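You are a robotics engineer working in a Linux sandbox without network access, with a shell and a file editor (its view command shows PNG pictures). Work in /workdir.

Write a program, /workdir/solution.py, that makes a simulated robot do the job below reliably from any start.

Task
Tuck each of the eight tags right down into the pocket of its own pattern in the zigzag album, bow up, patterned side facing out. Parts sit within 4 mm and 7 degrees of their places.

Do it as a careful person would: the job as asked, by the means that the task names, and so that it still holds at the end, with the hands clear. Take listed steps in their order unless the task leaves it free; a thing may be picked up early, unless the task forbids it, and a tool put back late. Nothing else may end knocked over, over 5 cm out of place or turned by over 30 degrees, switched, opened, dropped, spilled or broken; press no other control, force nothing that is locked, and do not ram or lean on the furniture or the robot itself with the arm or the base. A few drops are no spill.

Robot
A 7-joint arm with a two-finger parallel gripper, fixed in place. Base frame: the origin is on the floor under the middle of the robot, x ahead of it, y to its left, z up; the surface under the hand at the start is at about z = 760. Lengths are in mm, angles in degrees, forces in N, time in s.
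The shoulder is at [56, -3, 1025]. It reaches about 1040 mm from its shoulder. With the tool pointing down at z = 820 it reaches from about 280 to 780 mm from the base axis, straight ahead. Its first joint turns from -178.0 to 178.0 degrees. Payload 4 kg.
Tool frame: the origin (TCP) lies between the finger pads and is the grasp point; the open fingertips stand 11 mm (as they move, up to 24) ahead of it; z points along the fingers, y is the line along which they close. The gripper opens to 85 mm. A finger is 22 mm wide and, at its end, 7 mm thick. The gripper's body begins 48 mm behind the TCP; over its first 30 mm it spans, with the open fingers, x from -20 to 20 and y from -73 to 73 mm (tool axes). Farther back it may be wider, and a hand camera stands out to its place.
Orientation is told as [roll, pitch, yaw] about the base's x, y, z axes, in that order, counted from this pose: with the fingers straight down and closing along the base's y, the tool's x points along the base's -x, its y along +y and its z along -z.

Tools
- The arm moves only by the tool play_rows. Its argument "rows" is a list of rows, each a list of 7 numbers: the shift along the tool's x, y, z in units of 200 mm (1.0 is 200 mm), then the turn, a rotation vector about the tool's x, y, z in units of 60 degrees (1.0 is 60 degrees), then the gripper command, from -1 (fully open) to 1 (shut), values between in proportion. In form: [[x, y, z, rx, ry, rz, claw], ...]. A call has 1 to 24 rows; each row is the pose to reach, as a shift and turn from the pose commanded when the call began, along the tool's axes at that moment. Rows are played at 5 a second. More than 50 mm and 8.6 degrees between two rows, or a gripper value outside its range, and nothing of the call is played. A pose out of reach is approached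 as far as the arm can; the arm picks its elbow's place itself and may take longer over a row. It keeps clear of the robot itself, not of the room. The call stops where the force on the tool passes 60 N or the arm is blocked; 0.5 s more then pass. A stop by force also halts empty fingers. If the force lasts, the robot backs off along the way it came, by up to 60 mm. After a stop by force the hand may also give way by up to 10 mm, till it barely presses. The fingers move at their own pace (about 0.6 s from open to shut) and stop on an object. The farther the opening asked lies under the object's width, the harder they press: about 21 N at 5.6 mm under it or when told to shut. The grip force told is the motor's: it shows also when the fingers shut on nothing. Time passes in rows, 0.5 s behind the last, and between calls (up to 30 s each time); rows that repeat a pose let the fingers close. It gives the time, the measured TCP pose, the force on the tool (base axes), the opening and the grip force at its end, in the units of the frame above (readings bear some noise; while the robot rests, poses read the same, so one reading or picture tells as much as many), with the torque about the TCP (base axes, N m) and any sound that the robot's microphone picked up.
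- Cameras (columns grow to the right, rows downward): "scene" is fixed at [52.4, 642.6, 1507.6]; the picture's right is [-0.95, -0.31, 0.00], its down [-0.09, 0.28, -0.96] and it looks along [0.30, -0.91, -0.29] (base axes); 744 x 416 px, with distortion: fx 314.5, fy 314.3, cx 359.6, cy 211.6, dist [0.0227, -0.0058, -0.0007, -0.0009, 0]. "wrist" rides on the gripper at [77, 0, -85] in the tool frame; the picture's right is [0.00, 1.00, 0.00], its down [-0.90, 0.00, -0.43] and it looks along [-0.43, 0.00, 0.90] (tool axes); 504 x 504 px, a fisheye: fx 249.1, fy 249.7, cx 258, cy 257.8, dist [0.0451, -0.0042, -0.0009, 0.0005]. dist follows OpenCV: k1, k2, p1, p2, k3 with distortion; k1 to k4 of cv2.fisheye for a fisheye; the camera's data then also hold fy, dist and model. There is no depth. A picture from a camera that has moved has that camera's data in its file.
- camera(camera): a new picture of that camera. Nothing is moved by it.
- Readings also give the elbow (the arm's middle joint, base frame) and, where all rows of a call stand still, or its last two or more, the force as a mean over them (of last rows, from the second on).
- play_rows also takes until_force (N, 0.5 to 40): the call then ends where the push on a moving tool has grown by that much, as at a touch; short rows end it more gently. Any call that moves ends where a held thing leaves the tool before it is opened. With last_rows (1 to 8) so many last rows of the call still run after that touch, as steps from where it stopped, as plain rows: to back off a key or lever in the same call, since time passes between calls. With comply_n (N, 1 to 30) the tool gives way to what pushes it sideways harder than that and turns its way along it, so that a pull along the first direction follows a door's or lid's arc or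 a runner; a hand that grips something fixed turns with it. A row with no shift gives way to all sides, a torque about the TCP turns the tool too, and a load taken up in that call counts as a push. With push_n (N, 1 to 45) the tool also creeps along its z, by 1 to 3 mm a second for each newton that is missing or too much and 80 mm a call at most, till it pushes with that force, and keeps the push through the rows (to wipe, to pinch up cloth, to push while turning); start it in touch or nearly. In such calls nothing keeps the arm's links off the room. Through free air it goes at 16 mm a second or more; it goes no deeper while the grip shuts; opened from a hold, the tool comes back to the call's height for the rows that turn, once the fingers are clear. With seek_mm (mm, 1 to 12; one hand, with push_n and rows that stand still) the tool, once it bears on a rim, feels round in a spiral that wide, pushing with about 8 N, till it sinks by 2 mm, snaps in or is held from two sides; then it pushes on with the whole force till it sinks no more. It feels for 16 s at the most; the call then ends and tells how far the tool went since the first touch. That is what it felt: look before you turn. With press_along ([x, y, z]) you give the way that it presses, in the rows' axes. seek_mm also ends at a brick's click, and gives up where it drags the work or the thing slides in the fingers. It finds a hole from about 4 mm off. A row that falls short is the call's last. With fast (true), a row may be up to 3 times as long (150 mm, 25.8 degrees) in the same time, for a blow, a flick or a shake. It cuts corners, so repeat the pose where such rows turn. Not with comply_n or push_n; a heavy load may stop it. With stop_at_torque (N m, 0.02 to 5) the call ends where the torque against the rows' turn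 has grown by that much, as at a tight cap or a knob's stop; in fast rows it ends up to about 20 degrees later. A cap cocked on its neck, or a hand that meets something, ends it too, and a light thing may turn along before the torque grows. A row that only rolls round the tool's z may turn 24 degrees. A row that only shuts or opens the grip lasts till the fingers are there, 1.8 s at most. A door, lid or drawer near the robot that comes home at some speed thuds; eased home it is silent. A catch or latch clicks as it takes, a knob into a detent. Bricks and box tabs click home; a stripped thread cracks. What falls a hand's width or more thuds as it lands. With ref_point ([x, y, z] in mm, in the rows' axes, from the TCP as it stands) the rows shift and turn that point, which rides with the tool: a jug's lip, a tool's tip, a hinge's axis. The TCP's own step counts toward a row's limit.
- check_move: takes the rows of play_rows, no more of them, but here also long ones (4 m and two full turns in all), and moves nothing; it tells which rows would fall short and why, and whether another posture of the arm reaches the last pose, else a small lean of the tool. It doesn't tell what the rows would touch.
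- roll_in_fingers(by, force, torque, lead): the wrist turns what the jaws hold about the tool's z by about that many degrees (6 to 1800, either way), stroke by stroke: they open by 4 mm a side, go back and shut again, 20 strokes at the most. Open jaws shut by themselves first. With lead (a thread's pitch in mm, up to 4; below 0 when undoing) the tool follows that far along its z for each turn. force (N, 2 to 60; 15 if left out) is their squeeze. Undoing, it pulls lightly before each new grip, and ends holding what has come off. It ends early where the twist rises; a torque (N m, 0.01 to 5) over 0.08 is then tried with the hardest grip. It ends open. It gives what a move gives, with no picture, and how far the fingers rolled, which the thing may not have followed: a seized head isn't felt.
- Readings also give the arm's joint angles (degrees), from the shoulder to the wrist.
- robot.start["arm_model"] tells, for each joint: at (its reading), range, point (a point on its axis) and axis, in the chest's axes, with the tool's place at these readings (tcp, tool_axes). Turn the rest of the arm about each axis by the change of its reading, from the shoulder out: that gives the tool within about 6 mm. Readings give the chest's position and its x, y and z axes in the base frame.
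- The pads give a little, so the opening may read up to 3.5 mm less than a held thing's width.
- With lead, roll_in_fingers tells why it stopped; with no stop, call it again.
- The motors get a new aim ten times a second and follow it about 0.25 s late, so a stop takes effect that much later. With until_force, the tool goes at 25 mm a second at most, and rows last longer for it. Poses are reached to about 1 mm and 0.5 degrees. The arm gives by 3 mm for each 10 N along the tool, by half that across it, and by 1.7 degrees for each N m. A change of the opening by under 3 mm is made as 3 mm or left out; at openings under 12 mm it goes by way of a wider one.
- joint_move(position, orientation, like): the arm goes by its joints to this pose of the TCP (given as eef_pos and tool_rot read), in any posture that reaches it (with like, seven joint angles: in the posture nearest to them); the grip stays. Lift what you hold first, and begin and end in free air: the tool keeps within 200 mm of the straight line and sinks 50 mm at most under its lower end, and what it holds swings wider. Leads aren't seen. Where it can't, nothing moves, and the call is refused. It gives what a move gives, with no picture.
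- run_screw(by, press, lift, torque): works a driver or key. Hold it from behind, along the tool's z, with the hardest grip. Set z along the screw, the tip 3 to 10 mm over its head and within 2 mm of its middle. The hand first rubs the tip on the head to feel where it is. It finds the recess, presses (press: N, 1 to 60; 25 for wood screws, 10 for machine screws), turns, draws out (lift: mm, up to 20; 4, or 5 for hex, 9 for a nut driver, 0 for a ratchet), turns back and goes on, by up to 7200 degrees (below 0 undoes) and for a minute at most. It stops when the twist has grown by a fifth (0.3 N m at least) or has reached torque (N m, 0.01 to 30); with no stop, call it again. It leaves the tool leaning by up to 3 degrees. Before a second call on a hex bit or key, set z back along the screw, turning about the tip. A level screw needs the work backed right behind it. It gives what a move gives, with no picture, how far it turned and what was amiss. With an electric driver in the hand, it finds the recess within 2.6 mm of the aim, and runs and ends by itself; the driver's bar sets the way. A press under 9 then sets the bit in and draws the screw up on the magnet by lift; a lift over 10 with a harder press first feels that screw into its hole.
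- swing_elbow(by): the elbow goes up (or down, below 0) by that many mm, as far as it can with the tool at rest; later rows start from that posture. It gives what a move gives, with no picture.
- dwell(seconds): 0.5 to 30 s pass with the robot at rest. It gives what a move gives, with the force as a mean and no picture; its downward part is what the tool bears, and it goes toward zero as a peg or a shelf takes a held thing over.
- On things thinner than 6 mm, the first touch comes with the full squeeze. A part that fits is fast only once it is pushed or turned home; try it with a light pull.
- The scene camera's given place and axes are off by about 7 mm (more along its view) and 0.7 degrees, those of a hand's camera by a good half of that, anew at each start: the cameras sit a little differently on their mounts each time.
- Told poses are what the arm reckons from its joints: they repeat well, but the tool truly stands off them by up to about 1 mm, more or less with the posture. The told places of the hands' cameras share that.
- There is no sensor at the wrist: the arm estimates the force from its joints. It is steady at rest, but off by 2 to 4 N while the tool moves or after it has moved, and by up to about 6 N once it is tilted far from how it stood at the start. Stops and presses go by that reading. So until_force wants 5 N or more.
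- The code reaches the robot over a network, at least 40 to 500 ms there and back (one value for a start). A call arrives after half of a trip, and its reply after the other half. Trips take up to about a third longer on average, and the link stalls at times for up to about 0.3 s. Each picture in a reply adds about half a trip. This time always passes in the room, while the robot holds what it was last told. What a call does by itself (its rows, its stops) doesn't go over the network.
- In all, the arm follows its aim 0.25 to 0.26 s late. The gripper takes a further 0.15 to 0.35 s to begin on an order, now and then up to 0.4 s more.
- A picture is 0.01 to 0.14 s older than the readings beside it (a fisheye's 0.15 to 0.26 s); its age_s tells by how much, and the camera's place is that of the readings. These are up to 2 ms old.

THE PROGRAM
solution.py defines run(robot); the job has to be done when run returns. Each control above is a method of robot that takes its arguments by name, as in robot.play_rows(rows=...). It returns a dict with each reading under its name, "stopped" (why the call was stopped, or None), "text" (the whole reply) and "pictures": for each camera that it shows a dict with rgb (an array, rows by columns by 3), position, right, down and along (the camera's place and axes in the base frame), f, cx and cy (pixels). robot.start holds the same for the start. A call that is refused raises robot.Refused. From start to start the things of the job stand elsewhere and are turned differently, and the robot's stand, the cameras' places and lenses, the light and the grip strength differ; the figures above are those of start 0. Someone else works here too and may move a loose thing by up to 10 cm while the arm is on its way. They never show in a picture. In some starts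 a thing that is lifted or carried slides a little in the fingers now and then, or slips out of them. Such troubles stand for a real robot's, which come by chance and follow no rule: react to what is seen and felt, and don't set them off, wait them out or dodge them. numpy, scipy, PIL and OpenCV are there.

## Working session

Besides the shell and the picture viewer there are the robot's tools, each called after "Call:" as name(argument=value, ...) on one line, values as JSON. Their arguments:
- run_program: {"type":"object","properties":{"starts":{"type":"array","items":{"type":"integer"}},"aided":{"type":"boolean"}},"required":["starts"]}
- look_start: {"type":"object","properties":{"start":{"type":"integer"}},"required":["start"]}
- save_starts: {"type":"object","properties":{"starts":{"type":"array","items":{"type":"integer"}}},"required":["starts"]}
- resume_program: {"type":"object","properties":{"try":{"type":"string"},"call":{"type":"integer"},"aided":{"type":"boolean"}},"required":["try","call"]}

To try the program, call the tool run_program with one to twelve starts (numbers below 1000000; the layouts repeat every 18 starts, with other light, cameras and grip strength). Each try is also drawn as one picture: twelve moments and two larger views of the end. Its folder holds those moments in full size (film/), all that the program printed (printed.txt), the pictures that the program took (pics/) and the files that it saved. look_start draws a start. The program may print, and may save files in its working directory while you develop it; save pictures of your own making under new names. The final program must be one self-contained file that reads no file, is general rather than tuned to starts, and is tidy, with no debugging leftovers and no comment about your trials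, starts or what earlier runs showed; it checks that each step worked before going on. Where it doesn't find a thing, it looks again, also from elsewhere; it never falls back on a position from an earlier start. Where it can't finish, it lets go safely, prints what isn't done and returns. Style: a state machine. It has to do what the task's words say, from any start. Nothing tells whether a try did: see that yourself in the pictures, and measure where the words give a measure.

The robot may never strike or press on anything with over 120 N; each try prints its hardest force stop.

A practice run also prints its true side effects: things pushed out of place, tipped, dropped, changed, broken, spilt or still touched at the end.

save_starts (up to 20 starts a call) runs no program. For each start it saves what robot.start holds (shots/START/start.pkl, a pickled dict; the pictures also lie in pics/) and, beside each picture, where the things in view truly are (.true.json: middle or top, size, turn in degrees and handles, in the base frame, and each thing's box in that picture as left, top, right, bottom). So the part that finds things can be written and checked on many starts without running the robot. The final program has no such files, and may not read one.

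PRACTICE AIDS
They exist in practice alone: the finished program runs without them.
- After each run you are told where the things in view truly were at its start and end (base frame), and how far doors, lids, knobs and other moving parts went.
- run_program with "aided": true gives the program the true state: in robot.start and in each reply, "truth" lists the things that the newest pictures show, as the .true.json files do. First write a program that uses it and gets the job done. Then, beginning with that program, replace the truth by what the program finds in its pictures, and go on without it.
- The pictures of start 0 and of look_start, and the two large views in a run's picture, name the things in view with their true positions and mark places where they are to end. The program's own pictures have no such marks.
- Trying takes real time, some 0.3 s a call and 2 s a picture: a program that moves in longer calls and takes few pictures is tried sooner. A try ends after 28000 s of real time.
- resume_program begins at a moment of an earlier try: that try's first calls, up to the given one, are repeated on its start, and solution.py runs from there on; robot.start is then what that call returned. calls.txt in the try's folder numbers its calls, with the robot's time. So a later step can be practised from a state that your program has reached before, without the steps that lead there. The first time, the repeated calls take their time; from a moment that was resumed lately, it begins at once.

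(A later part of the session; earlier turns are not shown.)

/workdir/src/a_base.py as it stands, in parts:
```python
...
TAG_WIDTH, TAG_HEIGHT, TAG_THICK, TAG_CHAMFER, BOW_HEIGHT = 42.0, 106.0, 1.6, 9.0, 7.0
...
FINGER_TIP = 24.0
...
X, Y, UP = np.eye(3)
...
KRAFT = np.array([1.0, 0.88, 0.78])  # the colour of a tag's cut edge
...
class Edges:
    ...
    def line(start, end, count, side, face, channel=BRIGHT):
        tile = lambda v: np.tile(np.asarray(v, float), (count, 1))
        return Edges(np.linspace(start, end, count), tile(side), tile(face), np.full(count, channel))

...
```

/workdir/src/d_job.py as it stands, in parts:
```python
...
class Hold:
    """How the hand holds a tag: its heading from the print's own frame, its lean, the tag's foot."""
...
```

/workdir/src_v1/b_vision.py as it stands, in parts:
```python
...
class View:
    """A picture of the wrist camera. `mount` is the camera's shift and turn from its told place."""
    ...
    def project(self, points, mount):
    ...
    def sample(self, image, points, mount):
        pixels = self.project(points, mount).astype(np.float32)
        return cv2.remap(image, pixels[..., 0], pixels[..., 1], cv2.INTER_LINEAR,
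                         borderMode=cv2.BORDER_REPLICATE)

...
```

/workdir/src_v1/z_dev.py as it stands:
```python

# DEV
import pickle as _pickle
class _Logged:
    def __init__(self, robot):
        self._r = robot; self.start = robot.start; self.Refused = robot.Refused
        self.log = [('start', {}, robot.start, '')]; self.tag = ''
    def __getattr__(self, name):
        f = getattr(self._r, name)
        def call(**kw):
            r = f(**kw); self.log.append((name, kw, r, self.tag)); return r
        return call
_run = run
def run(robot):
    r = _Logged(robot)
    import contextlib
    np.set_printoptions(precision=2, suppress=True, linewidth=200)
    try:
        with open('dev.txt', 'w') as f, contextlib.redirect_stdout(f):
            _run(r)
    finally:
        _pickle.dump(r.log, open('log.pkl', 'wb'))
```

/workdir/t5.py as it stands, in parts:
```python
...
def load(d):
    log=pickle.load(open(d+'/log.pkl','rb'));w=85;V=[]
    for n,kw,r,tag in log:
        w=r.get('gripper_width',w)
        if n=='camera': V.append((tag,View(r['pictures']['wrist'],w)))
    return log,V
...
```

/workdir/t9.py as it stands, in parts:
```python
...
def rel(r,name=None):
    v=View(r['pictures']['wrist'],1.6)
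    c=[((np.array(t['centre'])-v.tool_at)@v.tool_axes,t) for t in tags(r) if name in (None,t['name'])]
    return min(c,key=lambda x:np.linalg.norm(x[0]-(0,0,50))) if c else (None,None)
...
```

```bash
cd /workdir && cat src/b_vision.py src/b2_pattern.py src/b3_held.py src/z_dev.py mk.sh; cat t10.py t5.py
```

```text
# ---------------------------------------------------------------- seeing

class View:
    """A picture of the wrist camera. `mount` is the camera's shift and turn from its told place."""

    def __init__(self, picture, opening):
        self.lens = {key: picture[key] for key in ("f", "fy", "cx", "cy", "dist")}
        self.told_at = np.asarray(picture["position"], float)
        told = np.array([picture["right"], picture["down"], picture["along"]], float).T
        self.told_axes = Rotation.from_matrix(told).as_matrix()
        self.tool_axes = self.told_axes @ (turn(Y, -CAMERA_TILT) @ turn(UP, 90)).T
        self.tool_at = self.told_at - self.tool_axes @ CAMERA_AT
        self.opening = opening
        self.rgb = np.asarray(picture["rgb"], np.float32)
        red, green, blue = np.moveaxis(self.rgb, 2, 0)
        gain = 55.0 / max(float(np.median(green[60:280, 80:420])), 10.0)
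        self.channels = (gaussian_filter(gain * (red + 2 * green + 2 * blue) / 5, 0.5),
                         gaussian_filter(60 * np.log(red + 4) - 45 * np.log(green + 4), 0.9) * 4)

    def eye(self, mount):
        return self.told_at + self.told_axes @ mount[:3]

    def project(self, points, mount):
        axes = self.told_axes @ turn(mount[3:], 1.0)
        ray = (points - self.eye(mount)) @ axes
        radius = np.hypot(ray[..., 0], ray[..., 1]) + 1e-9
        angle = np.arctan2(radius, ray[..., 2])
        scale = angle * np.polyval([*self.lens["dist"][3::-1], 1.0], angle ** 2) / radius
        return np.stack([self.lens["cx"] + self.lens["f"] * scale * ray[..., 0],
                         self.lens["cy"] + self.lens["fy"] * scale * ray[..., 1]], -1)

    def shows(self, points, mount):
        """Which points lie within the picture and are not behind the gripper."""
        pixels = self.project(points, mount)
        size = np.array(self.rgb.shape[1::-1])
        inside = ((pixels > 6) & (pixels < size - 7)).all(-1)
        inside &= np.linalg.norm(pixels - size / 2, axis=-1) < 0.53 * size[0]
        eye = (self.eye(mount) - self.tool_at) @ self.tool_axes
        ray = (points - self.tool_at) @ self.tool_axes - eye
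        crossing = eye + ray * ((eye[0] - 12.0) / np.maximum(-ray[..., :1], 1e-6))
        behind_fingers = ((crossing[..., 2] < FINGER_TIP + 8)
                          & (np.abs(crossing[..., 1]) < self.opening / 2 + 22))
        return inside & ~behind_fingers & (crossing[..., 2] > 0)

    def sample(self, image, points, mount):
        pixels = self.project(points, mount).astype(np.float32)
        return cv2.remap(image, pixels[..., 0], pixels[..., 1], cv2.INTER_LINEAR,
                         borderMode=cv2.BORDER_REPLICATE)

    def trace(self, edges, mount, reach):
        """Look across each visible silhouette point for the step from the thing to its ground.

        Returns which points were tried, where the steps are, their normals and their heights.
        """
        to_eye = self.eye(mount) - edges.points
        outline = (to_eye * edges.side).sum(1) * (to_eye * edges.face).sum(1) < 0
        tried = np.flatnonzero(outline & self.shows(edges.points, mount))
        points, side, face = edges.points[tried], edges.side[tried], edges.face[tried]
        pixels = self.project(points, mount)
        along = self.project(points + np.cross(side, face), mount) - pixels
        normal = along[:, ::-1] * (-1, 1) / (np.linalg.norm(along, axis=1, keepdims=True) + 1e-9)
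        outward = self.project(points + side + face, mount) - pixels
        normal *= np.sign((outward * normal).sum(1, keepdims=True))
        offsets = np.arange(-reach - 1.5, reach + 1.51, 0.25)
        path = pixels[:, None] + offsets[:, None] * normal[:, None]
        profile = np.zeros(path.shape[:2])
        for channel, image in enumerate(self.channels):
            rows = edges.channel[tried] == channel
            for slide in (-1.0, 0.0, 1.0):
                line = path[rows] + slide * (normal[rows, ::-1] * (-1, 1))[:, None]
                profile[rows] += map_coordinates(image, [line[..., 1], line[..., 0]], order=1,
                                                 mode="nearest") / 3
        step = -4 * gaussian_filter1d(profile, 2.4, axis=1, order=1, mode="nearest")
        best = step[:, 6:-6].argmax(1) + 6
        before, peak, after = (step[np.arange(len(best)), best + k] for k in (-1, 0, 1))
        refine = np.clip(0.5 * (before - after) / (before - 2 * peak + after - 1e-9), -1, 1)
        found = pixels + (offsets[best] + 0.25 * refine)[:, None] * normal
        return tried, found, normal, np.where((peak >= before) & (peak >= after), peak, 0.0)


@dataclass
class Fit:
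    values: np.ndarray
    tried: np.ndarray  # per view and edge point: it should be seen
    met: np.ndarray    # per view and edge point: it is seen there

    def support(self, views=slice(None), points=slice(None), fewest=8):
        tried, met = self.tried[views][..., points], self.met[views][..., points]
        return met.sum() / max(tried.sum(), fewest)


def fit_edges(views, model, spread, reaches):
    """Fit the values of `model(values) -> (edges, mount)`, expected within `spread` of zero."""
    spread = np.asarray(spread, float)
    values = np.zeros(len(spread))
    least_step = np.array([6.0, 3.0])
    for reach in reaches:
        edges, mount = model(values)
        tried = np.zeros((len(views), len(edges.points)), bool)
        traces = []
        for k, view in enumerate(views):
            index, found, normal, step = view.trace(edges, mount, reach)
            tried[k, index] = True
            clear = step > least_step[edges.channel[index]]
            traces.append((index[clear], found[clear], normal[clear]))

        def misses(trial):
            moved, camera = model(trial)
            return [((view.project(moved.points[index], camera) - found) * normal).sum(1)
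                    for view, (index, found, normal) in zip(views, traces)]

        scale = max(0.4, reach / 5)

        def residuals(trial):
            miss = np.concatenate(misses(trial)) / scale
            return np.concatenate([np.sign(miss) * np.sqrt(np.log1p(miss ** 2)), trial / spread])

        values = least_squares(residuals, values, x_scale=spread, max_nfev=12).x
    met = np.zeros_like(tried)
    for k, miss in enumerate(misses(values)):
        met[k, traces[k][0][np.abs(miss) < 0.6 * reaches[-1]]] = True
    return Fit(values, tried, met)


def search_table(views, mount, edges, table_z, yaws):
    """The place on the table, within the arm's surroundings, where the edges match best."""
    cell, margin = 3.0, 80
    xs, ys = np.arange(-90.0, 1200.0, cell), np.arange(-840.0, 840.0, cell)
    plan = np.stack(np.meshgrid(xs, ys), -1)
    upright = np.flatnonzero((np.abs(edges.side[:, 2]) < 0.1) & (edges.face.sum(1) > 0))[::2]
    layers = {}
    for i in upright:
        height = 15.0 * round(edges.points[i, 2] / 15.0) if edges.face[i, 2] == 0 else edges.points[i, 2]
        direction = round(bearing(edges.side[i]))
        layers.setdefault((height, edges.channel[i]), {}).setdefault(direction, []).append(edges.points[i])
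    slopes = {}
    for height, channel in layers:
        points = np.dstack([plan, np.full(plan.shape[:2], table_z + height)])
        total = np.zeros((2, *plan.shape[:2]), np.float32)
        for view in views:
            image = gaussian_filter(view.sample(view.channels[channel], points, mount), 1.2)
            slope = np.array(np.gradient(image)[::-1])
            total += view.shows(points, mount) * slope / np.sqrt((slope ** 2).sum(0) + 4.0 ** 2)
        slopes[height, channel] = total
    rows, columns = len(ys) - 2 * margin, len(xs) - 2 * margin
    best = (-np.inf, None)
    for yaw in yaws:
        axes = turn(UP, yaw)
        score = np.zeros((rows, columns), np.float32)
        for key, groups in layers.items():
            for direction, points in groups.items():
                c, s = np.cos(np.radians(yaw + direction)), np.sin(np.radians(yaw + direction))
                falling = -np.float32(c) * slopes[key][0] - np.float32(s) * slopes[key][1]
                for i, j in np.rint((np.array(points) @ axes.T)[:, :2] / cell).astype(int) + margin:
                    score += falling[j:j + rows, i:i + columns]
        j, i = np.unravel_index(score.argmax(), score.shape)
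        if score[j, i] > best[0]:
            best = (score[j, i], Frame(np.array([xs[i + margin], ys[j + margin], table_z]), yaw))
    return best[1]


class Swatch:
    """A patch of paper seen square on, at a pixel to the millimetre."""

    def __init__(self, view, mount, origin, axes, half_width, heights):
        across, up = np.meshgrid(np.arange(-half_width, half_width + 0.1), np.arange(*heights))
        points = origin + across[..., None] * axes[:, 0] + up[..., None] * axes[:, 2]
        self.seen = view.shows(points, mount).mean()
        colour = gaussian_filter(np.log(view.sample(view.rgb, points, mount) + 4), (0.8, 0.8, 0))
        colour -= gaussian_filter(colour, (12, 12, 0))
        self.shade = colour.mean(2)
        self.contrast = float(self.shade.std())
        ink = colour[self.shade < np.quantile(self.shade, 0.3)].mean(0)
        paper = colour[self.shade > np.quantile(self.shade, 0.85)].mean(0)
        self.hue = (ink - paper) / (np.linalg.norm(ink - paper) + 1e-6)

    def unlikeness(self, other):
        """0 for the same print, towards 1 for another, whatever the light."""
        rows, columns = (np.array(self.shade.shape) - 28) // 2
        middle = self.shade[rows:rows + 28, columns:columns + 28]
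        print_match = cv2.matchTemplate(other.shade, middle, cv2.TM_CCOEFF_NORMED).max()
        return 1.0 - float(print_match) + float(np.linalg.norm(self.hue - other.hue))



def held_top(view, mount, hold):
    """How far down along the tag its top corner is seen between the pads; None if it isn't seen."""
    along, down = hold.tag_axes
    corner = hold.foot - TAG_HEIGHT * down + (TAG_WIDTH / 2 - TAG_CHAMFER) * along
    slides, sideways = np.arange(28.0, -12.0, -0.25), np.arange(-2.5, 2.51, 0.25)
    points = corner + slides[None, :, None] * down + sideways[:, None, None] * Y
    colour = gaussian_filter1d(view.sample(view.rgb, view.tool_at + points @ view.tool_axes.T, mount),
                               1.5, axis=0)
    pale = (colour / KRAFT).min(2) / np.median(view.rgb[60:280, 80:420, 1])
    ridge = np.log(pale[4:-4] + 0.15) - 0.5 * np.log((pale[:-8] + 0.15) * (pale[8:] + 0.15))
    step = -gaussian_filter1d(pale[ridge[:, :90].mean(1).argmax() + 4], 2.5, order=1, mode="nearest")
    best = step[8:-8].argmax() + 8
    return slides[best] if step[best] > 0.03 else None

# DEV
import pickle as _pickle
DROPS = @DROPS@
class _Logged:
    def __init__(self, robot):
        self._r = robot; self.start = robot.start; self.Refused = robot.Refused
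        self.log = [('start', {}, robot.start, '')]; self.tag = ''; self.carries = 0
        self.rng = np.random.default_rng(int(abs(sum(robot.start['eef_pos'])) * 10 + robot.start['pictures']['wrist']['rgb'].sum()) % 100000)
        self.when = set(self.rng.choice(8, DROPS, replace=False))
    def __getattr__(self, name):
        f = getattr(self._r, name)
        def call(**kw):
            if name == 'play_rows' and self.tag == 'carry':
                self.carries += 1
                if self.carries - 1 in self.when:
                    rows = kw['rows']; k = int(self.rng.integers(0, max(len(rows) - 5, 1)))
                    kw = dict(kw, rows=[r[:6] + [0.7 if k <= i else 1.0] for i, r in enumerate(rows[:k + 5])] + [rows[:k + 5][-1][:6] + [1.0]] * 0)
                    print('FORCED DROP', k, len(rows))
            r = f(**kw); self.log.append((name, kw, r, self.tag)); return r
        return call
_run = run
def run(robot):
    r = _Logged(robot)
    import contextlib
    np.set_printoptions(precision=2, suppress=True, linewidth=200, legacy='1.25')
    try:
        with open('dev.txt', 'w') as f, contextlib.redirect_stdout(f):
            _run(r)
    finally:
        _pickle.dump(r.log, open('log.pkl', 'wb'))
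#!/bin/bash
# mk.sh N: dev build with N forced drops; "final" strips the dev lines
cd /workdir
if [ "$1" = final ]; then cat src/a_*.py src/b_vision.py src/b[2-9]_*.py src/c_*.py src/d*_*.py | grep -v '# DEV$' > solution.py
else cat src/a_*.py src/b_vision.py src/b[2-9]_*.py src/c_*.py src/d*_*.py src/z_dev.py | sed "s/@DROPS@/${1:-0}/" > solution.py; fi
python3 -c "import solution"
from t5 import *
def strip(d,idx,r0=190,r1=400,hw=28,s=4):
    log=pickle.load(open(d+'/log.pkl','rb'));out=[]
    for i in idx:
        while log[i][0]!='camera': i+=1
        p=log[i][2]['pictures']['wrist'];c=int(p['cx'])
        im=np.asarray(p['rgb'])[r0:r1,c-hw:c+hw]
        im=cv2.resize((np.clip(im/255*1.2,0,1)**.75*255).astype(np.uint8),None,fx=s,fy=s,interpolation=cv2.INTER_CUBIC)
        cv2.putText(im,f'{i} {log[i][3]}',(2,14),0,.5,(255,255,0));out.append(im)
    return np.hstack(out)
if __name__=='__main__':
    Image.fromarray(strip(sys.argv[1],[int(a) for a in sys.argv[2:]])).save('v/a.png')
import pickle,sys,time
from solution import *
from PIL import Image
np.set_printoptions(precision=2,suppress=True,linewidth=200)
def load(d):
    log=pickle.load(open(d+'/log.pkl','rb'));w=85;V=[]
    for n,kw,r,tag in log:
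        w=r.get('gripper_width',w)
        if n=='camera': V.append((tag,View(r['pictures']['wrist'],w)))
    return log,V
def standing(batten,shift,tilt,slot):
    f=slot_frame(batten,slot); return STANDING_TAG_EDGES.placed(f.at(shift,0,SLOT_FLOOR),f.axes@turn(X,tilt))
def draw(view,edges,mount,fit=None,k=0):
    im=cv2.resize((np.clip(view.rgb/255*1.3,0,1)**.8*255).astype(np.uint8),None,fx=2,fy=2,interpolation=cv2.INTER_CUBIC)
    uv=view.project(edges.points,mount)
    for i,p in enumerate(uv):
        if fit is None or fit.tried[k,i]: cv2.circle(im,(int(p[0]*2+1),int(p[1]*2+1)),1,(0,255,0) if fit is None or fit.met[k,i] else (255,0,0),-1)
    return im[:700]
if __name__=='__main__':
  ims=[]
  for d in sys.argv[1:]:
    log,V=load(d);S=[v for t,v in V if t=='survey'];m0=np.zeros(6)
    t0=time.time();A=search_table(S,m0,ALBUM_EDGES,760,np.arange(0,360,2.));t1=time.time()
    O=Frame(np.zeros(3),0.)
    full=Edges.join([BATTEN_EDGES]+[standing(O,0,0,i) for i in range(8)])
    B=search_table(S,m0,full,760,np.arange(-45,135,1.5));t2=time.time()
    B2=search_table(S,m0,BATTEN_EDGES,760,np.arange(-45,135,1.5))
    print(d,A.at(0,3.5),A.yaw,B.origin,B.yaw,B2.origin,B2.yaw,t1-t0,t2-t1)
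    W=[v for t,v in V if t[0]=='a']
    def model(x):
        f=A.child(x[6],x[7],x[9],x[8]); e=ALBUM_EDGES.placed(np.zeros(3),np.eye(3)); e.points=e.points*(1+x[10],1+x[10],1); return e.placed(f.origin,f.axes),x[:6]
    t0=time.time();F=fit_edges(W,model,[5,5,5,.6,.6,.6,10,10,3,3,.01],(20,10,5,3,2));x=F.values;mount=x[:6]
    A1=A.child(x[6],x[7],x[9],x[8])
    print('  cal',x[:6],A1.at(0,3.5),round(A1.yaw,2),'w',round(111.8*(1+x[10]),2),[round(F.support(k),2) for k in range(len(W))],F.tried.sum(1),time.time()-t0)
    for names in (('tfront',),('tfront','tback'),('tside',)):
        W=[v for t,v in V if t in names]
        def model(x):
            f=Frame(np.array([*B.origin[:2],A1.origin[2]]),B.yaw).child(x[0],x[1],0,x[2])
            return Edges.join([BATTEN_EDGES.placed(f.origin,f.axes)]+[standing(f,x[3+i],x[11+i],i) for i in range(8)]),mount
        t0=time.time();F=fit_edges(W,model,[8,8,2]+[1]*8+[3]*8,(10,6,4,3,2));x=F.values;f=B.child(x[0],x[1],0,x[2])
        nb=len(BATTEN_EDGES.points);nt=len(STANDING_TAG_EDGES.points)
        print('  ',f.origin[:2],round(f.yaw,2),x[3:11],x[11:],round(F.support(points=slice(0,nb)),2),np.array([F.support(points=slice(nb+i*nt,nb+i*nt+nt)) for i in range(8)]),round(time.time()-t0,1))
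        if len(names)==2 and d==sys.argv[1]: ims+=[draw(W[k],model(x)[0],mount,F,k) for k in (0,2)]
  Image.fromarray(np.vstack(ims)).save('v/a.png')
```

```bash
cd /workdir && sed -n 150,250p runs/010_start4/dev.txt; ls runs/010_start4 runs/010_start4/pics | head -120
```

```text
slide -3.5 -3.25
album from lift 1.0 16 [ 0.49 -1.51  0.14]
slide -3.25 -3.25
align 1.0 23 [-0.02 -1.71  0.13] [-3.2, 55.8, 60.0, 48.7, -44.7, 91.0, -110.1] [-3.5, 0.0, -2.6]
enter 0.0 35.3 [-2.4, -2.2, -2.0] None
slide -3.25 -3.25
seat 0.4 [-2.0, 0.4, -2.1] stopped in row 6: the force on the tool changed by as much as was asked; the commanded pose now lies on the row's line, as far along as the tool got
tucked 2 [-0.2  3.3  0.3] 1.0
choose 2 1 Hold(heading=0.0, lean=0.0, foot=array([  0.,   0., 106.]))
confirm [0.91 0.94] [0.83] [-0.6 -0.1 -0.1 -0.1  0.   0.6  0.9]
face 0.157 0.07
confirm [0.75 0.73] [0.83 0.62] [ 0.8 -0.   0.  -0.8 -0.1 -0.2 -0.6]
face 0.157 0.06
slide -3.5 -3.5
album from lift 0.72 32 [-0.47 -1.17  0.21]
slide -3.5 -3.5
align 1.0 16 [ 0.14 -1.69  0.19] [-8.7, 49.8, 50.3, 56.8, -37.0, 84.0, -68.9] [-2.6, -1.4, -1.7]
enter 0.0 35.9 [-3.3, -0.1, -3.1] None
slide -3.5 -3.5
seat 0.2 [-1.3, -1.0, -1.5] stopped in row 6: the force on the tool changed by as much as was asked; the commanded pose now lies on the row's line, as far along as the tool got
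tucked 1 [-0.8  1.4 -0.1] 1.0
choose 4 0 Hold(heading=180.0, lean=0.0, foot=array([  0.,   0., 106.]))
confirm [0.97] [0.93] [-0.5  0.7  0.  -0.   0. ]
face 0.018 1.24
confirm [0.94] [0.93 0.5 ] [ 0.  -0.1  0.   0.  -0.1]
face 0.018 1.24
slide -2.75 -2.75
album from lift 0.72 47 [-0.82 -0.05  0.26]
slide -2.75 -2.75
align 0.94 34 [-0.02  0.09  0.23] [-51.4, 52.7, -48.8, 52.4, 37.6, 84.4, 77.2] [-2.8, -0.5, -3.2]
enter 0.0 36.6 [-1.2, 0.1, -1.9] None
slide -2.75 -2.75
seat 0.4 [-2.6, -0.4, -1.7] stopped in row 7: the force on the tool changed by as much as was asked; the commanded pose now lies on the row's line, as far along as the tool got
tucked 0 [-0.   1.7 -0.7] 1.0
Not done: 1 of the 8 pockets have no tag.
runs/010_start4:
calls.txt
dev.txt
film
film.png
log.pkl
pics
printed.txt
solution.py

runs/010_start4/pics:
000_scene.json
000_scene.png
000_wrist.json
000_wrist.png
005_wrist.json
005_wrist.png
007_wrist.json
007_wrist.png
010_wrist.json
010_wrist.png
012_wrist.json
012_wrist.png
014_wrist.json
014_wrist.png
017_wrist.json
017_wrist.png
020_wrist.json
020_wrist.png
022_wrist.json
022_wrist.png
024_wrist.json
024_wrist.png
028_wrist.json
028_wrist.png
030_wrist.json
030_wrist.png
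033_wrist.json
033_wrist.png
035_wrist.json
035_wrist.png
039_wrist.json
039_wrist.png
041_wrist.json
041_wrist.png
045_wrist.json
045_wrist.png
047_wrist.json
047_wrist.png
050_wrist.json
050_wrist.png
054_wrist.json
054_wrist.png
061_wrist.json
061_wrist.png
065_wrist.json
065_wrist.png
067_wrist.json
067_wrist.png
071_wrist.json
071_wrist.png
073_wrist.json
073_wrist.png
076_wrist.json
076_wrist.png
080_wrist.json
080_wrist.png
087_wrist.json
087_wrist.png
090_wrist.json
090_wrist.png
093_wrist.json
093_wrist.png
096_wrist.json
096_wrist.png
099_wrist.json
099_wrist.png
101_wrist.json
101_wrist.png
105_wrist.json
105_wrist.png
112_wrist.json
112_wrist.png
115_wrist.json
115_wrist.png
117_wrist.json
117_wrist.png
121_wrist.json
121_wrist.png
123_wrist.json
123_wrist.png
126_wrist.json
126_wrist.png
129_wrist.json
129_wrist.png
131_wrist.json
131_wrist.png
134_wrist.json
134_wrist.png
138_wrist.json
138_wrist.png
142_wrist.json
142_wrist.png
144_wrist.json
144_wrist.png
146_wrist.json
146_wrist.png
151_wrist.json
151_wrist.png
154_wrist.json
154_wrist.png
156_wrist.json
156_wrist.png
158_wrist.json
158_wrist.png
180_wrist.json
180_wrist.png
183_wrist.json
183_wrist.png
185_wrist.json
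```

```bash
cd /workdir && python3 t10.py runs/010_start4 96 99 101 105 121 123 126 129 131 && python3 - <<'E'
import pickle
log=pickle.load(open('/workdir/runs/010_start4/log.pkl','rb'))
print([(i,l[3]) for i,l in enumerate(log) if l[0]=='camera'][25:70])
E
```

```text
[(65, 'seat'), (71, 'release'), (74, 'locate'), (76, 'locate'), (79, 'grip'), (81, 'lift'), (83, 'align'), (86, 'seat'), (92, 'release'), (95, 'locate'), (97, 'locate'), (100, 'grip'), (102, 'lift'), (104, 'align'), (107, 'seat'), (109, 'seat'), (111, 'seat'), (115, 'align'), (118, 'seat'), (120, 'seat'), (122, 'seat'), (126, 'align'), (129, 'seat'), (131, 'seat'), (133, 'seat'), (152, 'read_tags'), (154, 'read_tags'), (156, 'read_tags'), (158, 'read_tags'), (161, 'locate'), (163, 'locate'), (166, 'grip'), (168, 'lift'), (170, 'align'), (173, 'insert'), (176, 'insert'), (179, 'insert'), (182, 'seat'), (193, 'read_tags'), (195, 'read_tags'), (197, 'read_tags'), (199, 'read_tags'), (202, 'locate'), (204, 'locate'), (207, 'grip')]
```

View /workdir/v/a.png

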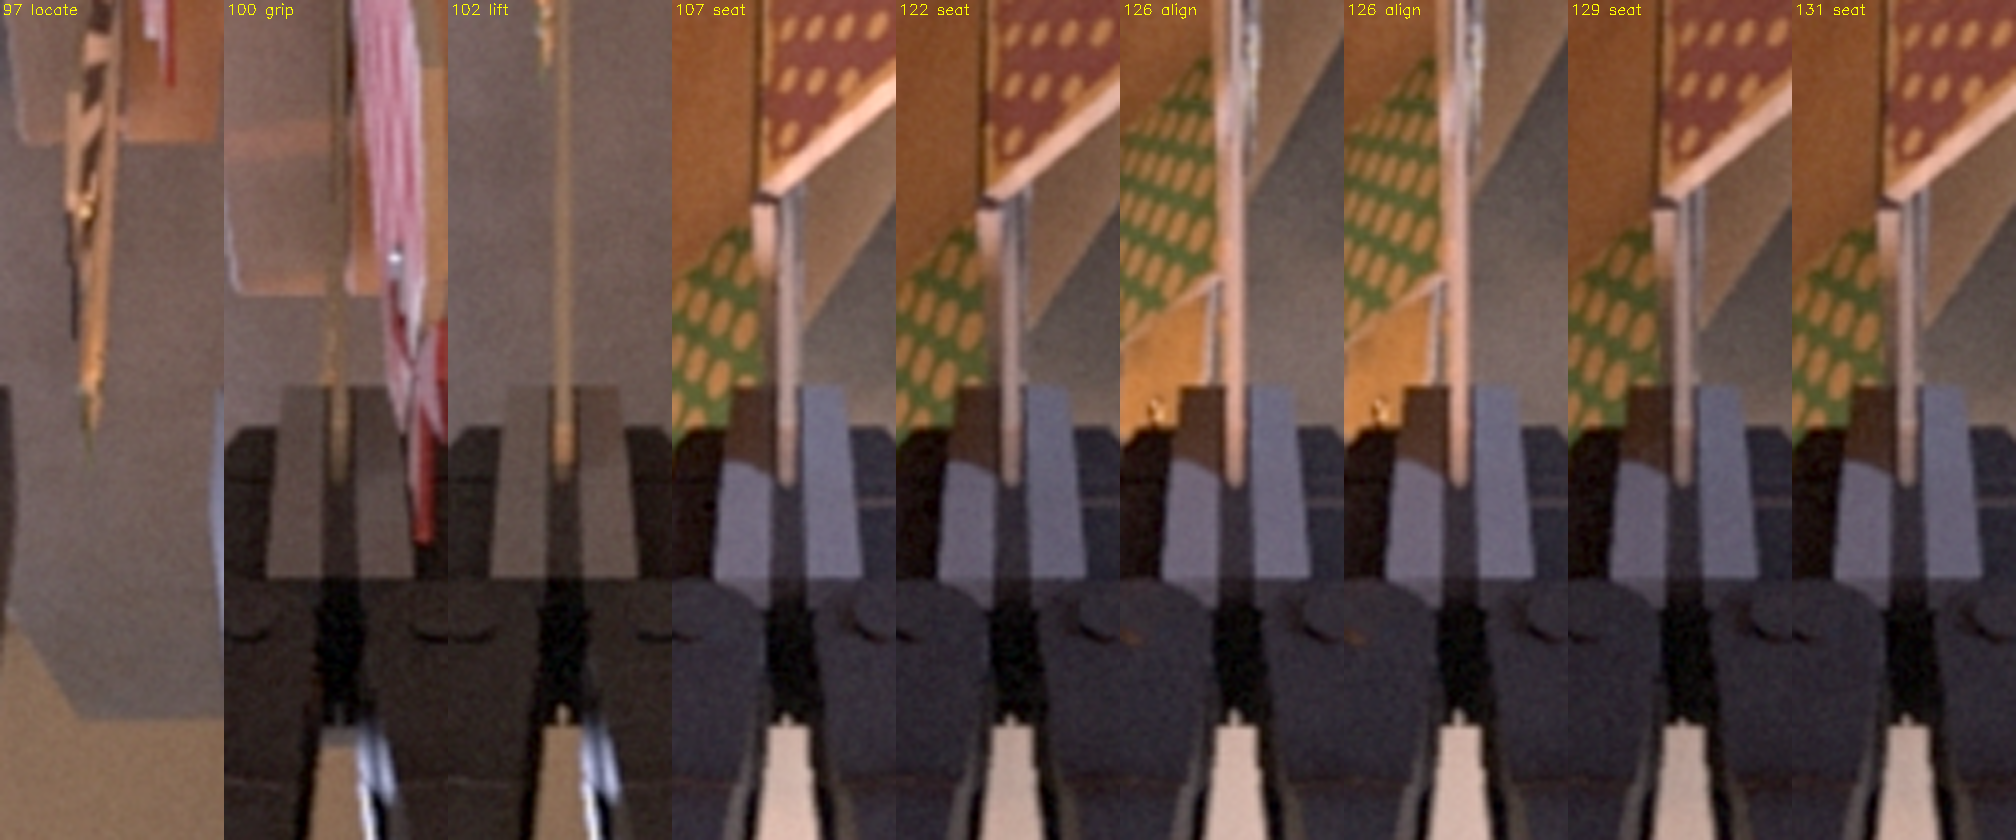

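```bash
cd /workdir && cat t9.py t14.py | head -70; ls -d runs/*/ | tr '\n' ' '; python3 - <<'E'
import pickle
log=pickle.load(open('/workdir/runs/010_start4/log.pkl','rb'))
r=log[100][2]
print(r.keys()); print(r['truth'][:3])
E
```

```text
from t5 import *
import glob
def tags(r): return [t for t in r.get('truth',[]) if 'pocket tag' in t['name']]
def rel(r,name=None):
    v=View(r['pictures']['wrist'],1.6)
    c=[((np.array(t['centre'])-v.tool_at)@v.tool_axes,t) for t in tags(r) if name in (None,t['name'])]
    return min(c,key=lambda x:np.linalg.norm(x[0]-(0,0,50))) if c else (None,None)
if __name__=='__main__':
  for d in sys.argv[1:]:
    log=pickle.load(open(d+'/log.pkl','rb'));line='';big=False;last=''
    print(d)
    for i,(n,kw,r,tag) in enumerate(log):
        if n=='camera' and tag in('grip','carry','align','insert','lift'):
            if tag=='grip' and last!='grip':
                if big: print(line)
                p0,t=rel(r);name=t['name'];line=name[:4]+f' #{i}';big=False
            p,t=rel(r,name)
            if p is None: line+=' | -';big=True
            else:
                line+=f' | {np.round(p-p0).astype(int)} t{t["tilt"]}'; big|=np.abs((p-p0)[[0,2]]).max()>1.7
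        if n=='camera': last=tag
    if big: print(line)
from t5 import *
class J: pass
for d in sys.argv[1:]:
    log,V=load(d);S=[v for t,v in V if t=='survey'][:2]
    s=d[-8:]
    for lo in (0,180):
        j=J();j.mount=np.zeros(6);t0=time.time()
        A=search_table(S,j.mount,ALBUM_EDGES,760,np.arange(lo,lo+180,1.5))
        f=Job.fit_album(j,S,A,(8,8,3),(8,4,3),1.0)
        s+=f' | {j.album.origin[:2].round()} {j.album.yaw:.0f} '+' '.join(f'{f.met[:,32*p:32*p+32].sum()}/{f.tried[:,32*p:32*p+32].sum()}' for p in range(4))
    print(s,round(time.time()-t0,1))
    if '10' in d[-3:]: Image.fromarray(np.hstack([draw(S[k],ALBUM_EDGES.placed(j.album.origin,j.album.axes),j.mount,f,k) for k in (0,1)])).resize((1400,486)).save('v/a.png')
runs/002_start1/ runs/003_start11/ runs/004_start11/ runs/005_start11/ runs/006_start2/ runs/006_start8/ runs/006_start9/ runs/007_start2/ runs/008_start0/ runs/008_start1/ runs/008_start10/ runs/008_start3/ runs/008_start4/ runs/008_start5/ runs/008_start6/ runs/008_start7/ runs/009_start1/ runs/009_start101/ runs/009_start102/ runs/009_start103/ runs/009_start104/ runs/009_start105/ runs/009_start106/ runs/009_start107/ runs/009_start108/ runs/009_start109/ runs/009_start110/ runs/009_start111/ runs/010_start10/ runs/010_start4/ dict_keys(['stopped', 'text', 'taken', 'truth', 'pictures'])
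[{'name': 'teal pocket tag', 'centre': [844.0, -86.0, 844.0], 'size': [42.0, 2.0, 113.0], 'yaw': -153.0, 'tilt': 0, 'foot_top_z': [788.0, 901.0]}, {'name': 'pink pocket tag', 'centre': [796.0, -110.0, 844.0], 'size': [42.0, 2.0, 113.0], 'yaw': -153.0, 'tilt': 0, 'foot_top_z': [788.0, 901.0]}, {'name': 'yellow pocket tag', 'centre': [757.0, -148.0, 844.0], 'size': [42.0, 2.0, 113.0], 'yaw': -118.0, 'tilt': 0, 'foot_top_z': [788.0, 901.0]}]
```

```bash
cd /workdir && cat > t17.py <<'E'
from t9 import *
import glob
D=[]
for d in sorted(glob.glob('runs/00[89]*')+glob.glob('runs/01*')):
    try: log=pickle.load(open(d+'/log.pkl','rb'))
    except Exception as e: continue
    w=85
    for i,(n,kw,r,tag) in enumerate(log):
        w=r.get('gripper_width',w)
        if n=='camera' and 0.8<w<2.6:
            p,t=rel(r)
            if p is None or np.linalg.norm(p[1])>6 or np.linalg.norm(p)>90: continue
            v=View(r['pictures']['wrist'],w)
            g=-UP@v.tool_axes
            lean=-np.degrees(np.arctan2(g[0],g[2]))
            pic=dict(r['pictures']['wrist'])
            D.append(dict(run=d,i=i,state=tag,centre=p,lean=lean,name=t['name'],pic=pic,tilt=t['tilt']))
pickle.dump(D,open('v/held.pkl','wb'))
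print(len(D))
from collections import Counter
print(Counter(int(round(x['lean']/5)*5) for x in D)); print(Counter(x['state'] for x in D))
E
python3 t17.py; grep -h calibrate runs/0*/dev.txt | head -30; ls runs/009_start101; grep -i -m3 "mount\|cal" runs/009_start101/printed.txt
```

```text
358
Counter({0: 252, -35: 30, -5: 20, -30: 19, -10: 14, -15: 14, -25: 9})
Counter({'grip': 123, 'align': 73, 'insert': 62, 'carry': 52, 'seat': 29, 'lift': 19})
calibrate [np.float64(1.0), np.float64(1.0), np.float64(1.0), np.float64(1.0), np.float64(1.0), np.float64(0.58)] Frame(origin=array([ 707.51, -140.63,  760.02]), yaw=np.float64(44.792641931907525)) [ 0.57  3.56  6.44 -0.18 -0.07 -0.07]
calibrate [np.float64(0.9), np.float64(0.82), np.float64(0.92), np.float64(0.21), np.float64(0.03), np.float64(0.46)] Frame(origin=array([ 695.57, -143.27,  759.99]), yaw=np.float64(43.64282430734413)) [ 3.16 -1.07  1.52 -0.06 -2.05  0.25]
calibrate [np.float64(1.0), np.float64(1.0), np.float64(1.0), np.float64(1.0), np.float64(1.0), np.float64(0.92)] Frame(origin=array([ 707.38, -140.64,  760.05]), yaw=np.float64(45.01112704193622)) [ 0.7   3.6   6.22 -0.25 -0.06 -0.27]
calibrate [(1.0), (1.0), (1.0), (1.0), (1.0), (1.0)] Frame(origin=array([ 600.97, -247.86,  759.98]), yaw=(44.81293742152408)) [ 1.13 -0.71 -3.5   0.26  0.03  0.69]
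calibrate [(1.0), (1.0), (1.0), (1.0), (1.0), (1.0)] Frame(origin=array([ 634.81, -141.65,  760.05]), yaw=(44.892680809991596)) [ 1.89  2.12  4.04 -0.04 -0.24  0.5 ]
calibrate [(0.96), (0.71), (1.0), (0.81), (1.0), (0.73)] Frame(origin=array([ 711.46, -136.44,  760.17]), yaw=(224.61672149433534)) [-0.47  2.37 -3.11 -0.2   0.15  0.19]
calibrate [(1.0), (1.0), (1.0), (1.0), (1.0), (1.0)] Frame(origin=array([ 600.55, -176.55,  760.02]), yaw=(45.03575755724664)) [ 0.85  0.26 -2.02  0.26  0.03 -0.13]
calibrate [(1.0), (1.0), (1.0), (1.0), (1.0), (1.0)] Frame(origin=array([ 706.17, -211.78,  760.1 ]), yaw=(44.835093382400665)) [ 0.37  0.71  3.22  0.15 -0.15  0.09]
calibrate [(1.0), (1.0), (1.0), (1.0), (0.95), (1.0)] Frame(origin=array([ 565.23, -140.99,  760.08]), yaw=(44.69696627411296)) [ 0.97 -0.58  4.08  0.08 -0.26 -0.04]
calibrate [(1.0), (1.0), (1.0), (1.0), (1.0), (1.0)] Frame(origin=array([ 600.28, -246.66,  760.15]), yaw=(44.97621102811649)) [ 0.01  3.    5.48  0.61  0.15 -0.09]
calibrate [(1.0), (1.0), (1.0), (1.0), (1.0), (1.0)] Frame(origin=array([ 671.64, -105.07,  760.19]), yaw=(44.705314262896536)) [ 2.21  3.58  2.06 -0.01 -0.07 -0.05]
calibrate [1. 1. 1. 1. 1. 1.] Frame(origin=array([ 636.1 , -211.66,  760.07]), yaw=44.91858695324972) [-0.75  2.17 -4.46 -0.38  0.21  0.06]
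calibrate [1. 1. 1. 1. 1. 1.] Frame(origin=array([ 706.46, -211.69,  760.17]), yaw=404.7760098867335) [-0.18  1.16  3.19  0.33 -0.07  0.18]
calls.txt
dev.txt
film
film.png
log.pkl
pics
printed.txt
solution.py
```

```bash
cd /workdir && cat > t18.py <<'E'
from t5 import *
import re
D=pickle.load(open('v/held.pkl','rb'))
def mount_of(d,c={}):
    if d not in c:
        L=[l for l in open(d+'/dev.txt') if l.startswith('calibrate')]
        c[d]=np.array([float(x) for x in re.findall(r'\[([^\[\]]*)\]\s*$',L[-1])[0].split()]) if L else None
    return c[d]
def true_hold(x):
    lean=round(x['lean']/2.5)*2.5
    h=Hold(0,lean,np.zeros(3)); al,dn=h.tag_axes
    return Hold(0,lean,x['centre']*(1,0,1)+56.3*dn)
if __name__=='__main__':
  rows=[]
  sel=[x for x in D if mount_of(x['run']) is not None and x['tilt']<8]
  print(len(sel))
  rng=np.random.default_rng(int(sys.argv[1]))
  A=[x for x in sel if x['lean']<-20];B=[x for x in sel if x['lean']>-20]
  pick=[A[i] for i in sorted(rng.choice(len(A),14,False))]+[B[i] for i in sorted(rng.choice(len(B),14,False))]
  for x in pick:
    v=View(x['pic'],1.6);m=mount_of(x['run']);h=true_hold(x);al,dn=h.tag_axes
    P=lambda a,u:h.foot+a*al-u*dn
    marks=np.array([P(21,0),P(21,97),P(12,106),P(-12,106),P(0,113)])
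    uv=v.project(v.tool_at+marks@v.tool_axes.T,m)
    c=int(round(uv[2,0]));r0=150
    im=(np.clip(v.rgb[r0:380,c-14:c+15]/255*1.6,0,1)**.6*255).astype(np.uint8)
    im=cv2.resize(im,None,fx=2.3,fy=4,interpolation=cv2.INTER_CUBIC)
    for k,(u,w) in enumerate(uv):
        y=int((w-r0+.5)*4);cv2.line(im,(0,y),(14,y),[(255,255,255),(0,255,0),(255,0,0),(0,255,255),(255,0,255)][k],1)
    cv2.putText(im,f"{x['lean']:.0f}",(2,14),0,.5,(255,255,0));cv2.putText(im,x['state'],(2,30),0,.45,(255,255,0))
    rows.append(im)
  Image.fromarray(np.hstack(rows)).save('v/a.png')
E
python3 t18.py 1
```

```text
357
```

View /workdir/v/a.png

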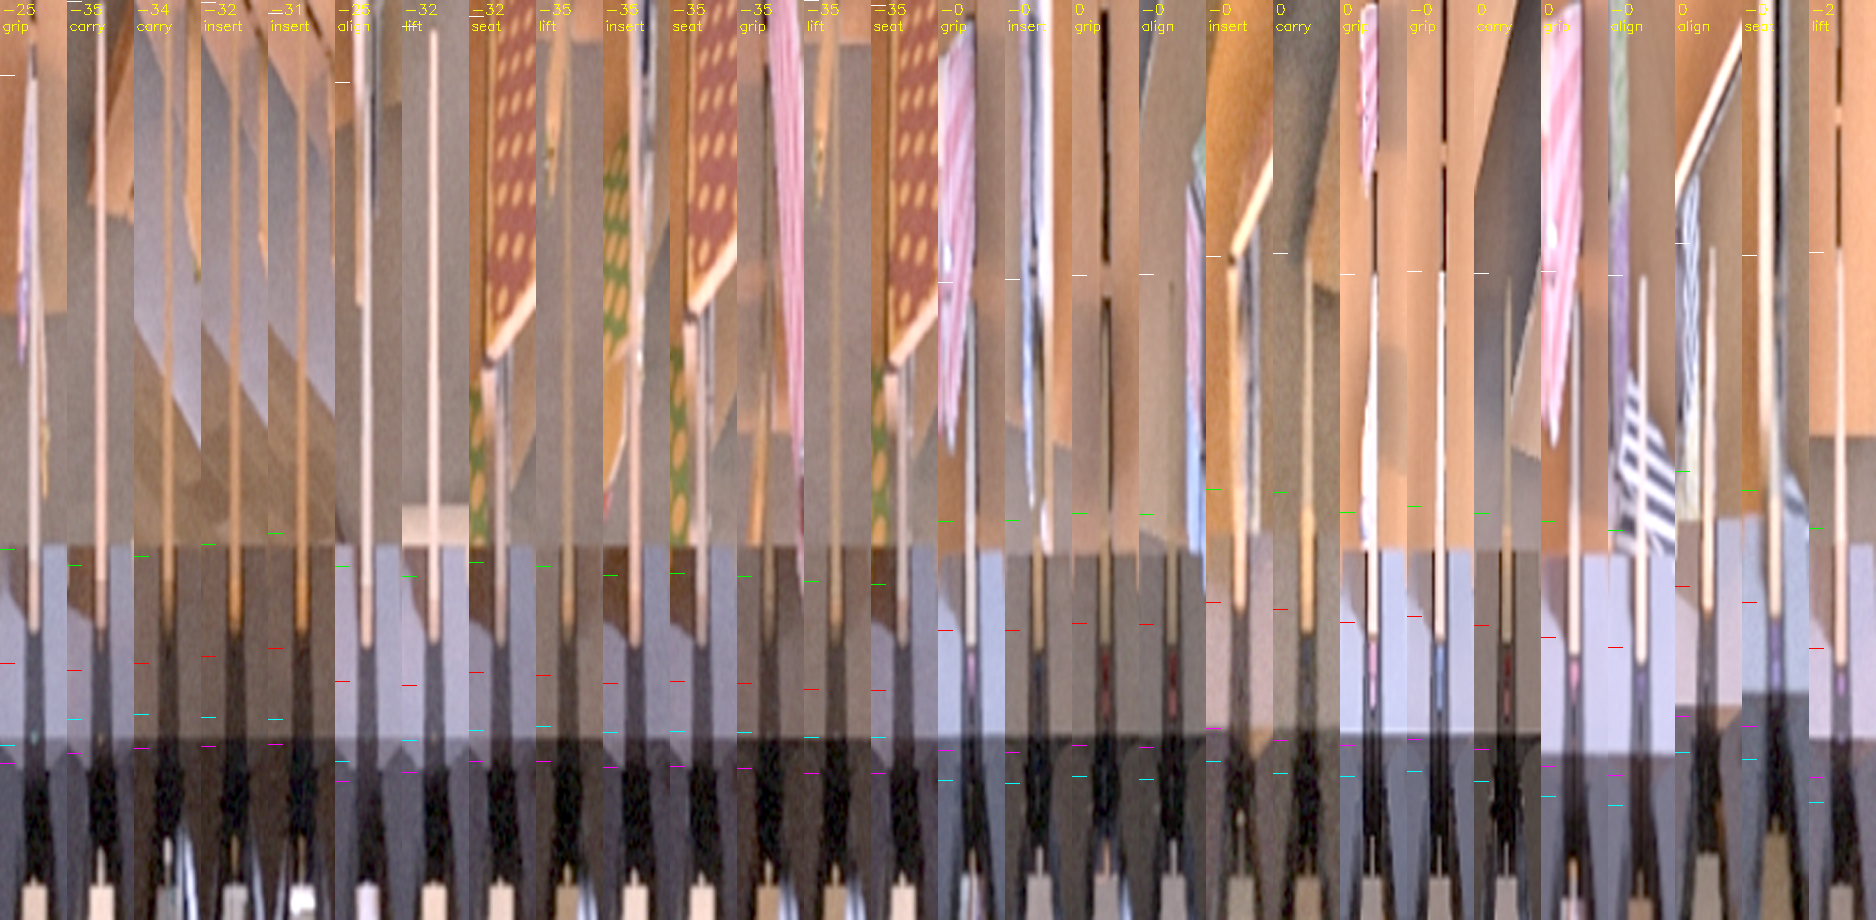

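```bash
cd /workdir && cat > t19.py <<'E'
from t18 import *
def held_slide(view,mount,hold,x0=10.0,floor=0.25,dbg=False):
    along,down=hold.tag_axes
    depths,sideways=np.arange(40.0,-14.0,-0.25),np.arange(-2.5,2.51,0.25)
    line=x0*X+depths[:,None]*UP
    points=line[None]+sideways[:,None,None]*Y
    colour=gaussian_filter1d(view.sample(view.rgb,view.tool_at+points@view.tool_axes.T,mount),1.5,axis=0)
    pale=np.log((colour/KRAFT).min(2)/np.median(view.rgb[60:280,80:420,1])+floor)
    ridge=pale[4:-4]-0.5*(pale[:-8]+pale[8:])
    k=ridge[:,50:130].mean(1).argmax()
    prof=pale[k+4]+W*ridge[k]
    step=-gaussian_filter1d(prof,SIG,order=1,mode='nearest')
    a,u=(line-hold.foot)@along,(hold.foot-line)@down
    slides=np.minimum(TAG_HEIGHT-u,TAG_HEIGHT+TAG_WIDTH/2-TAG_CHAMFER-a-u)
    step=np.where((slides>-5)&(depths<FINGER_TIP-1),step,0)
    best=step.argmax()
    return slides[best],step[best]
sel=[x for x in D if mount_of(x['run']) is not None and x['tilt']<8]
V=[(View(x['pic'],1.6),mount_of(x['run']),true_hold(x),x) for x in sel]
lean=np.array([x['lean'] for x in sel])
if __name__=='__main__':
 for x0 in (9,10,11):
  for floor,W,SIG in ((0.25,0,2.5),(0.05,0,2.5),(0.05,0,5),(0.05,1,3),(0.05,100,3),(1.0,0,3)):
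    R=np.array([held_slide(v,m,h,x0,floor) for v,m,h,x in V]);e=R[:,0]
    print(x0,floor,W,SIG,'lean0',np.percentile(e[lean>-12],[0,2,50,98,100]).round(1),'mid',np.percentile(e[(lean<-12)&(lean>-27)],[0,50,100]).round(1),'big',np.percentile(e[lean<-27],[0,5,50,95,100]).round(1),'step',np.percentile(R[:,1],[0,2,50]).round(3))
E
python3 t19.py
```

```text
9 0.25 0 2.5 lean0 [-3.2 -1.3  0.9  2.6  4.1] mid [0.2 0.9 2.9] big [-0.3  0.   1.2  9.1 12.8] step [0.03 0.04 0.1 ]
9 0.05 0 2.5 lean0 [-3.2 -1.4  0.8  2.6  4.1] mid [0.2 0.9 2.8] big [-2.9 -0.4  1.   3.2 12.8] step [0.04 0.06 0.11]
9 0.05 0 5 lean0 [-2.9 -1.4  1.   2.6  3.6] mid [0.2 1.1 2.8] big [-1.1  0.1  1.3  4.   7. ] step [0.03 0.04 0.07]
9 0.05 1 3 lean0 [-3.2 -1.8  0.8  2.4  3.3] mid [0.2 0.8 2.8] big [-3.2 -0.9  1.2  3.3  4.2] step [0.06 0.07 0.15]
9 0.05 100 3 lean0 [-5.  -4.6  0.6  2.2  3.2] mid [-0.   0.5  2.5] big [-4.5 -3.1  1.1  3.6  6.4] step [1.23 2.26 4.87]
9 1.0 0 3 lean0 [-3.2 -1.   1.   2.9  4.1] mid [0.5 1.1 3. ] big [-0.   0.2  1.4 11.1 12.8] step [0.01 0.02 0.06]
10 0.25 0 2.5 lean0 [-4.9 -2.6 -0.5  1.2  2.6] mid [-1.9 -1.4  1.1] big [-2.4 -2.1 -0.9  8.1 12.1] step [0.03 0.04 0.1 ]
10 0.05 0 2.5 lean0 [-4.9 -2.9 -0.5  1.2  2.6] mid [-1.9 -1.4  1.1] big [-4.8 -2.6 -1.1  2.1 12.1] step [0.04 0.06 0.11]
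10 0.05 0 5 lean0 [-4.9 -2.8 -0.4  1.2  2.1] mid [-1.9 -1.4  1.1] big [-3.4 -2.  -0.8  2.6  5.1] step [0.03 0.04 0.07]
10 0.05 1 3 lean0 [-4.9 -4.  -0.5  1.1  2.3] mid [-1.9 -1.4  0.8] big [-4.8 -3.  -1.   1.7  2.5] step [0.06 0.08 0.15]
10 0.05 100 3 lean0 [-5.  -4.6 -0.7  0.9  1.7] mid [-2.2 -1.7  0.8] big [-4.9 -4.3 -0.9  2.2  4.3] step [0.93 2.21 5.03]
10 1.0 0 3 lean0 [-4.9 -2.2 -0.4  1.5  2.8] mid [-1.9 -1.2  1.1] big [-2.2 -1.9 -0.7 10.4 12.3] step [0.01 0.02 0.06]
11 0.25 0 2.5 lean0 [-4.5 -4.  -1.9 -0.2  1.3] mid [-4.1 -3.6 -1.5] big [-4.4 -4.2 -3.   6.9 11.4] step [0.03 0.04 0.1 ]
11 0.05 0 2.5 lean0 [-4.5 -4.  -1.9 -0.2  1.3] mid [-4.1 -3.6 -1.5] big [-4.7 -4.3 -3.1  0.8 11.4] step [0.04 0.05 0.12]
11 0.05 0 5 lean0 [-4.9 -4.2 -1.8 -0.1  0.8] mid [-4.1 -3.6 -1.5] big [-4.7 -4.2 -2.9  1.1  2.8] step [0.03 0.04 0.07]
11 0.05 1 3 lean0 [-4.9 -4.1 -1.9 -0.3  1.1] mid [-4.2 -3.6 -1.5] big [-4.9 -4.4 -3.1 -0.2  1.6] step [0.06 0.07 0.15]
11 0.05 100 3 lean0 [-5.  -4.9 -2.  -0.4  0.4] mid [-4.4 -3.9 -1.8] big [-4.9 -4.7 -3.1  0.6  2. ] step [0.96 1.94 5.12]
11 1.0 0 3 lean0 [-4.5 -3.8 -1.7  0.1  1.3] mid [-4.1 -3.5 -1.2] big [-4.3 -4.  -2.9  9.8 11.7] step [0.01 0.02 0.06]
```

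```bash
cd /workdir && sed -n 24,75p runs/010_start10/calls.txt | cut -c1-150; python3 - <<'E'
import pickle
log=pickle.load(open('/workdir/runs/010_start10/log.pkl','rb'))
t0=0
for i,(n,kw,r,s) in enumerate(log[30:75],30):
    t=r.get('clock')
    print(i,n,s,len(kw.get('rows',[])),t, end=' | ')
E
```

```text
24 39.4 s play_rows
25 39.5 s camera
26 43.1 s play_rows
27 43.3 s camera
28 45.3 s play_rows
29 45.5 s camera
30 47.1 s play_rows
31 52.5 s play_rows
32 52.7 s camera
33 54.7 s play_rows
34 54.8 s camera
35 57.7 s play_rows
36 59.8 s play_rows
37 60.0 s camera
38 62.1 s play_rows
39 62.3 s camera
40 65.4 s play_rows
41 65.6 s camera
42 69.2 s play_rows
43 71.5 s play_rows
44 71.7 s camera
45 72.8 s play_rows
46 74.7 s play_rows
47 76.2 s play_rows
48 77.3 s play_rows
49 79.5 s play_rows
50 79.6 s camera
51 81.6 s play_rows
52 83.9 s play_rows
53 84.0 s camera
54 85.9 s play_rows
55 86.1 s camera
56 88.9 s play_rows
57 91.2 s play_rows
58 91.4 s camera
59 93.5 s play_rows
60 93.7 s camera
61 96.7 s play_rows
62 96.9 s camera
63 100.5 s play_rows
64 102.6 s play_rows
65 102.8 s camera
66 103.9 s play_rows
67 105.8 s play_rows
68 107.3 s play_rows
69 108.3 s play_rows
70 110.0 s play_rows
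71 110.1 s camera
72 111.3 s play_rows
73 113.1 s play_rows
74 113.3 s camera
75 115.1 s play_rows
30 play_rows locate 2 47.1 | 31 play_rows locate 19 52.5 | 32 camera locate 0 None | 33 play_rows locate 5 54.7 | 34 camera locate 0 None | 35 play_rows grip 7 57.7 | 36 play_rows grip 5 59.8 | 37 camera grip 0 None | 38 play_rows lift 7 62.1 | 39 camera lift 0 None | 40 play_rows carry 10 65.4 | 41 camera align 0 None | 42 play_rows insert 14 69.2 | 43 play_rows seat 7 71.5 | 44 camera seat 0 None | 45 play_rows seat 2 72.8 | 46 play_rows release 4 74.7 | 47 play_rows release 4 76.2 | 48 play_rows release 2 77.3 | 49 play_rows release 4 79.5 | 50 camera release 0 None | 51 play_rows locate 2 81.6 | 52 play_rows locate 6 83.9 | 53 camera locate 0 None | 54 play_rows locate 5 85.9 | 55 camera locate 0 None | 56 play_rows grip 7 88.9 | 57 play_rows grip 5 91.2 | 58 camera grip 0 None | 59 play_rows lift 7 93.5 | 60 camera lift 0 None | 61 play_rows carry 11 96.7 | 62 camera align 0 None | 63 play_rows insert 14 100.5 | 64 play_rows seat 7 102.6 | 65 camera seat 0 None | 66 play_rows seat 2 103.9 | 67 play_rows release 4 105.8 | 68 play_rows release 4 107.3 | 69 play_rows release 2 108.3 | 70 play_rows release 4 110.0 | 71 camera release 0 None | 72 play_rows locate 2 111.3 | 73 play_rows locate 5 113.1 | 74 camera locate 0 None | 
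```

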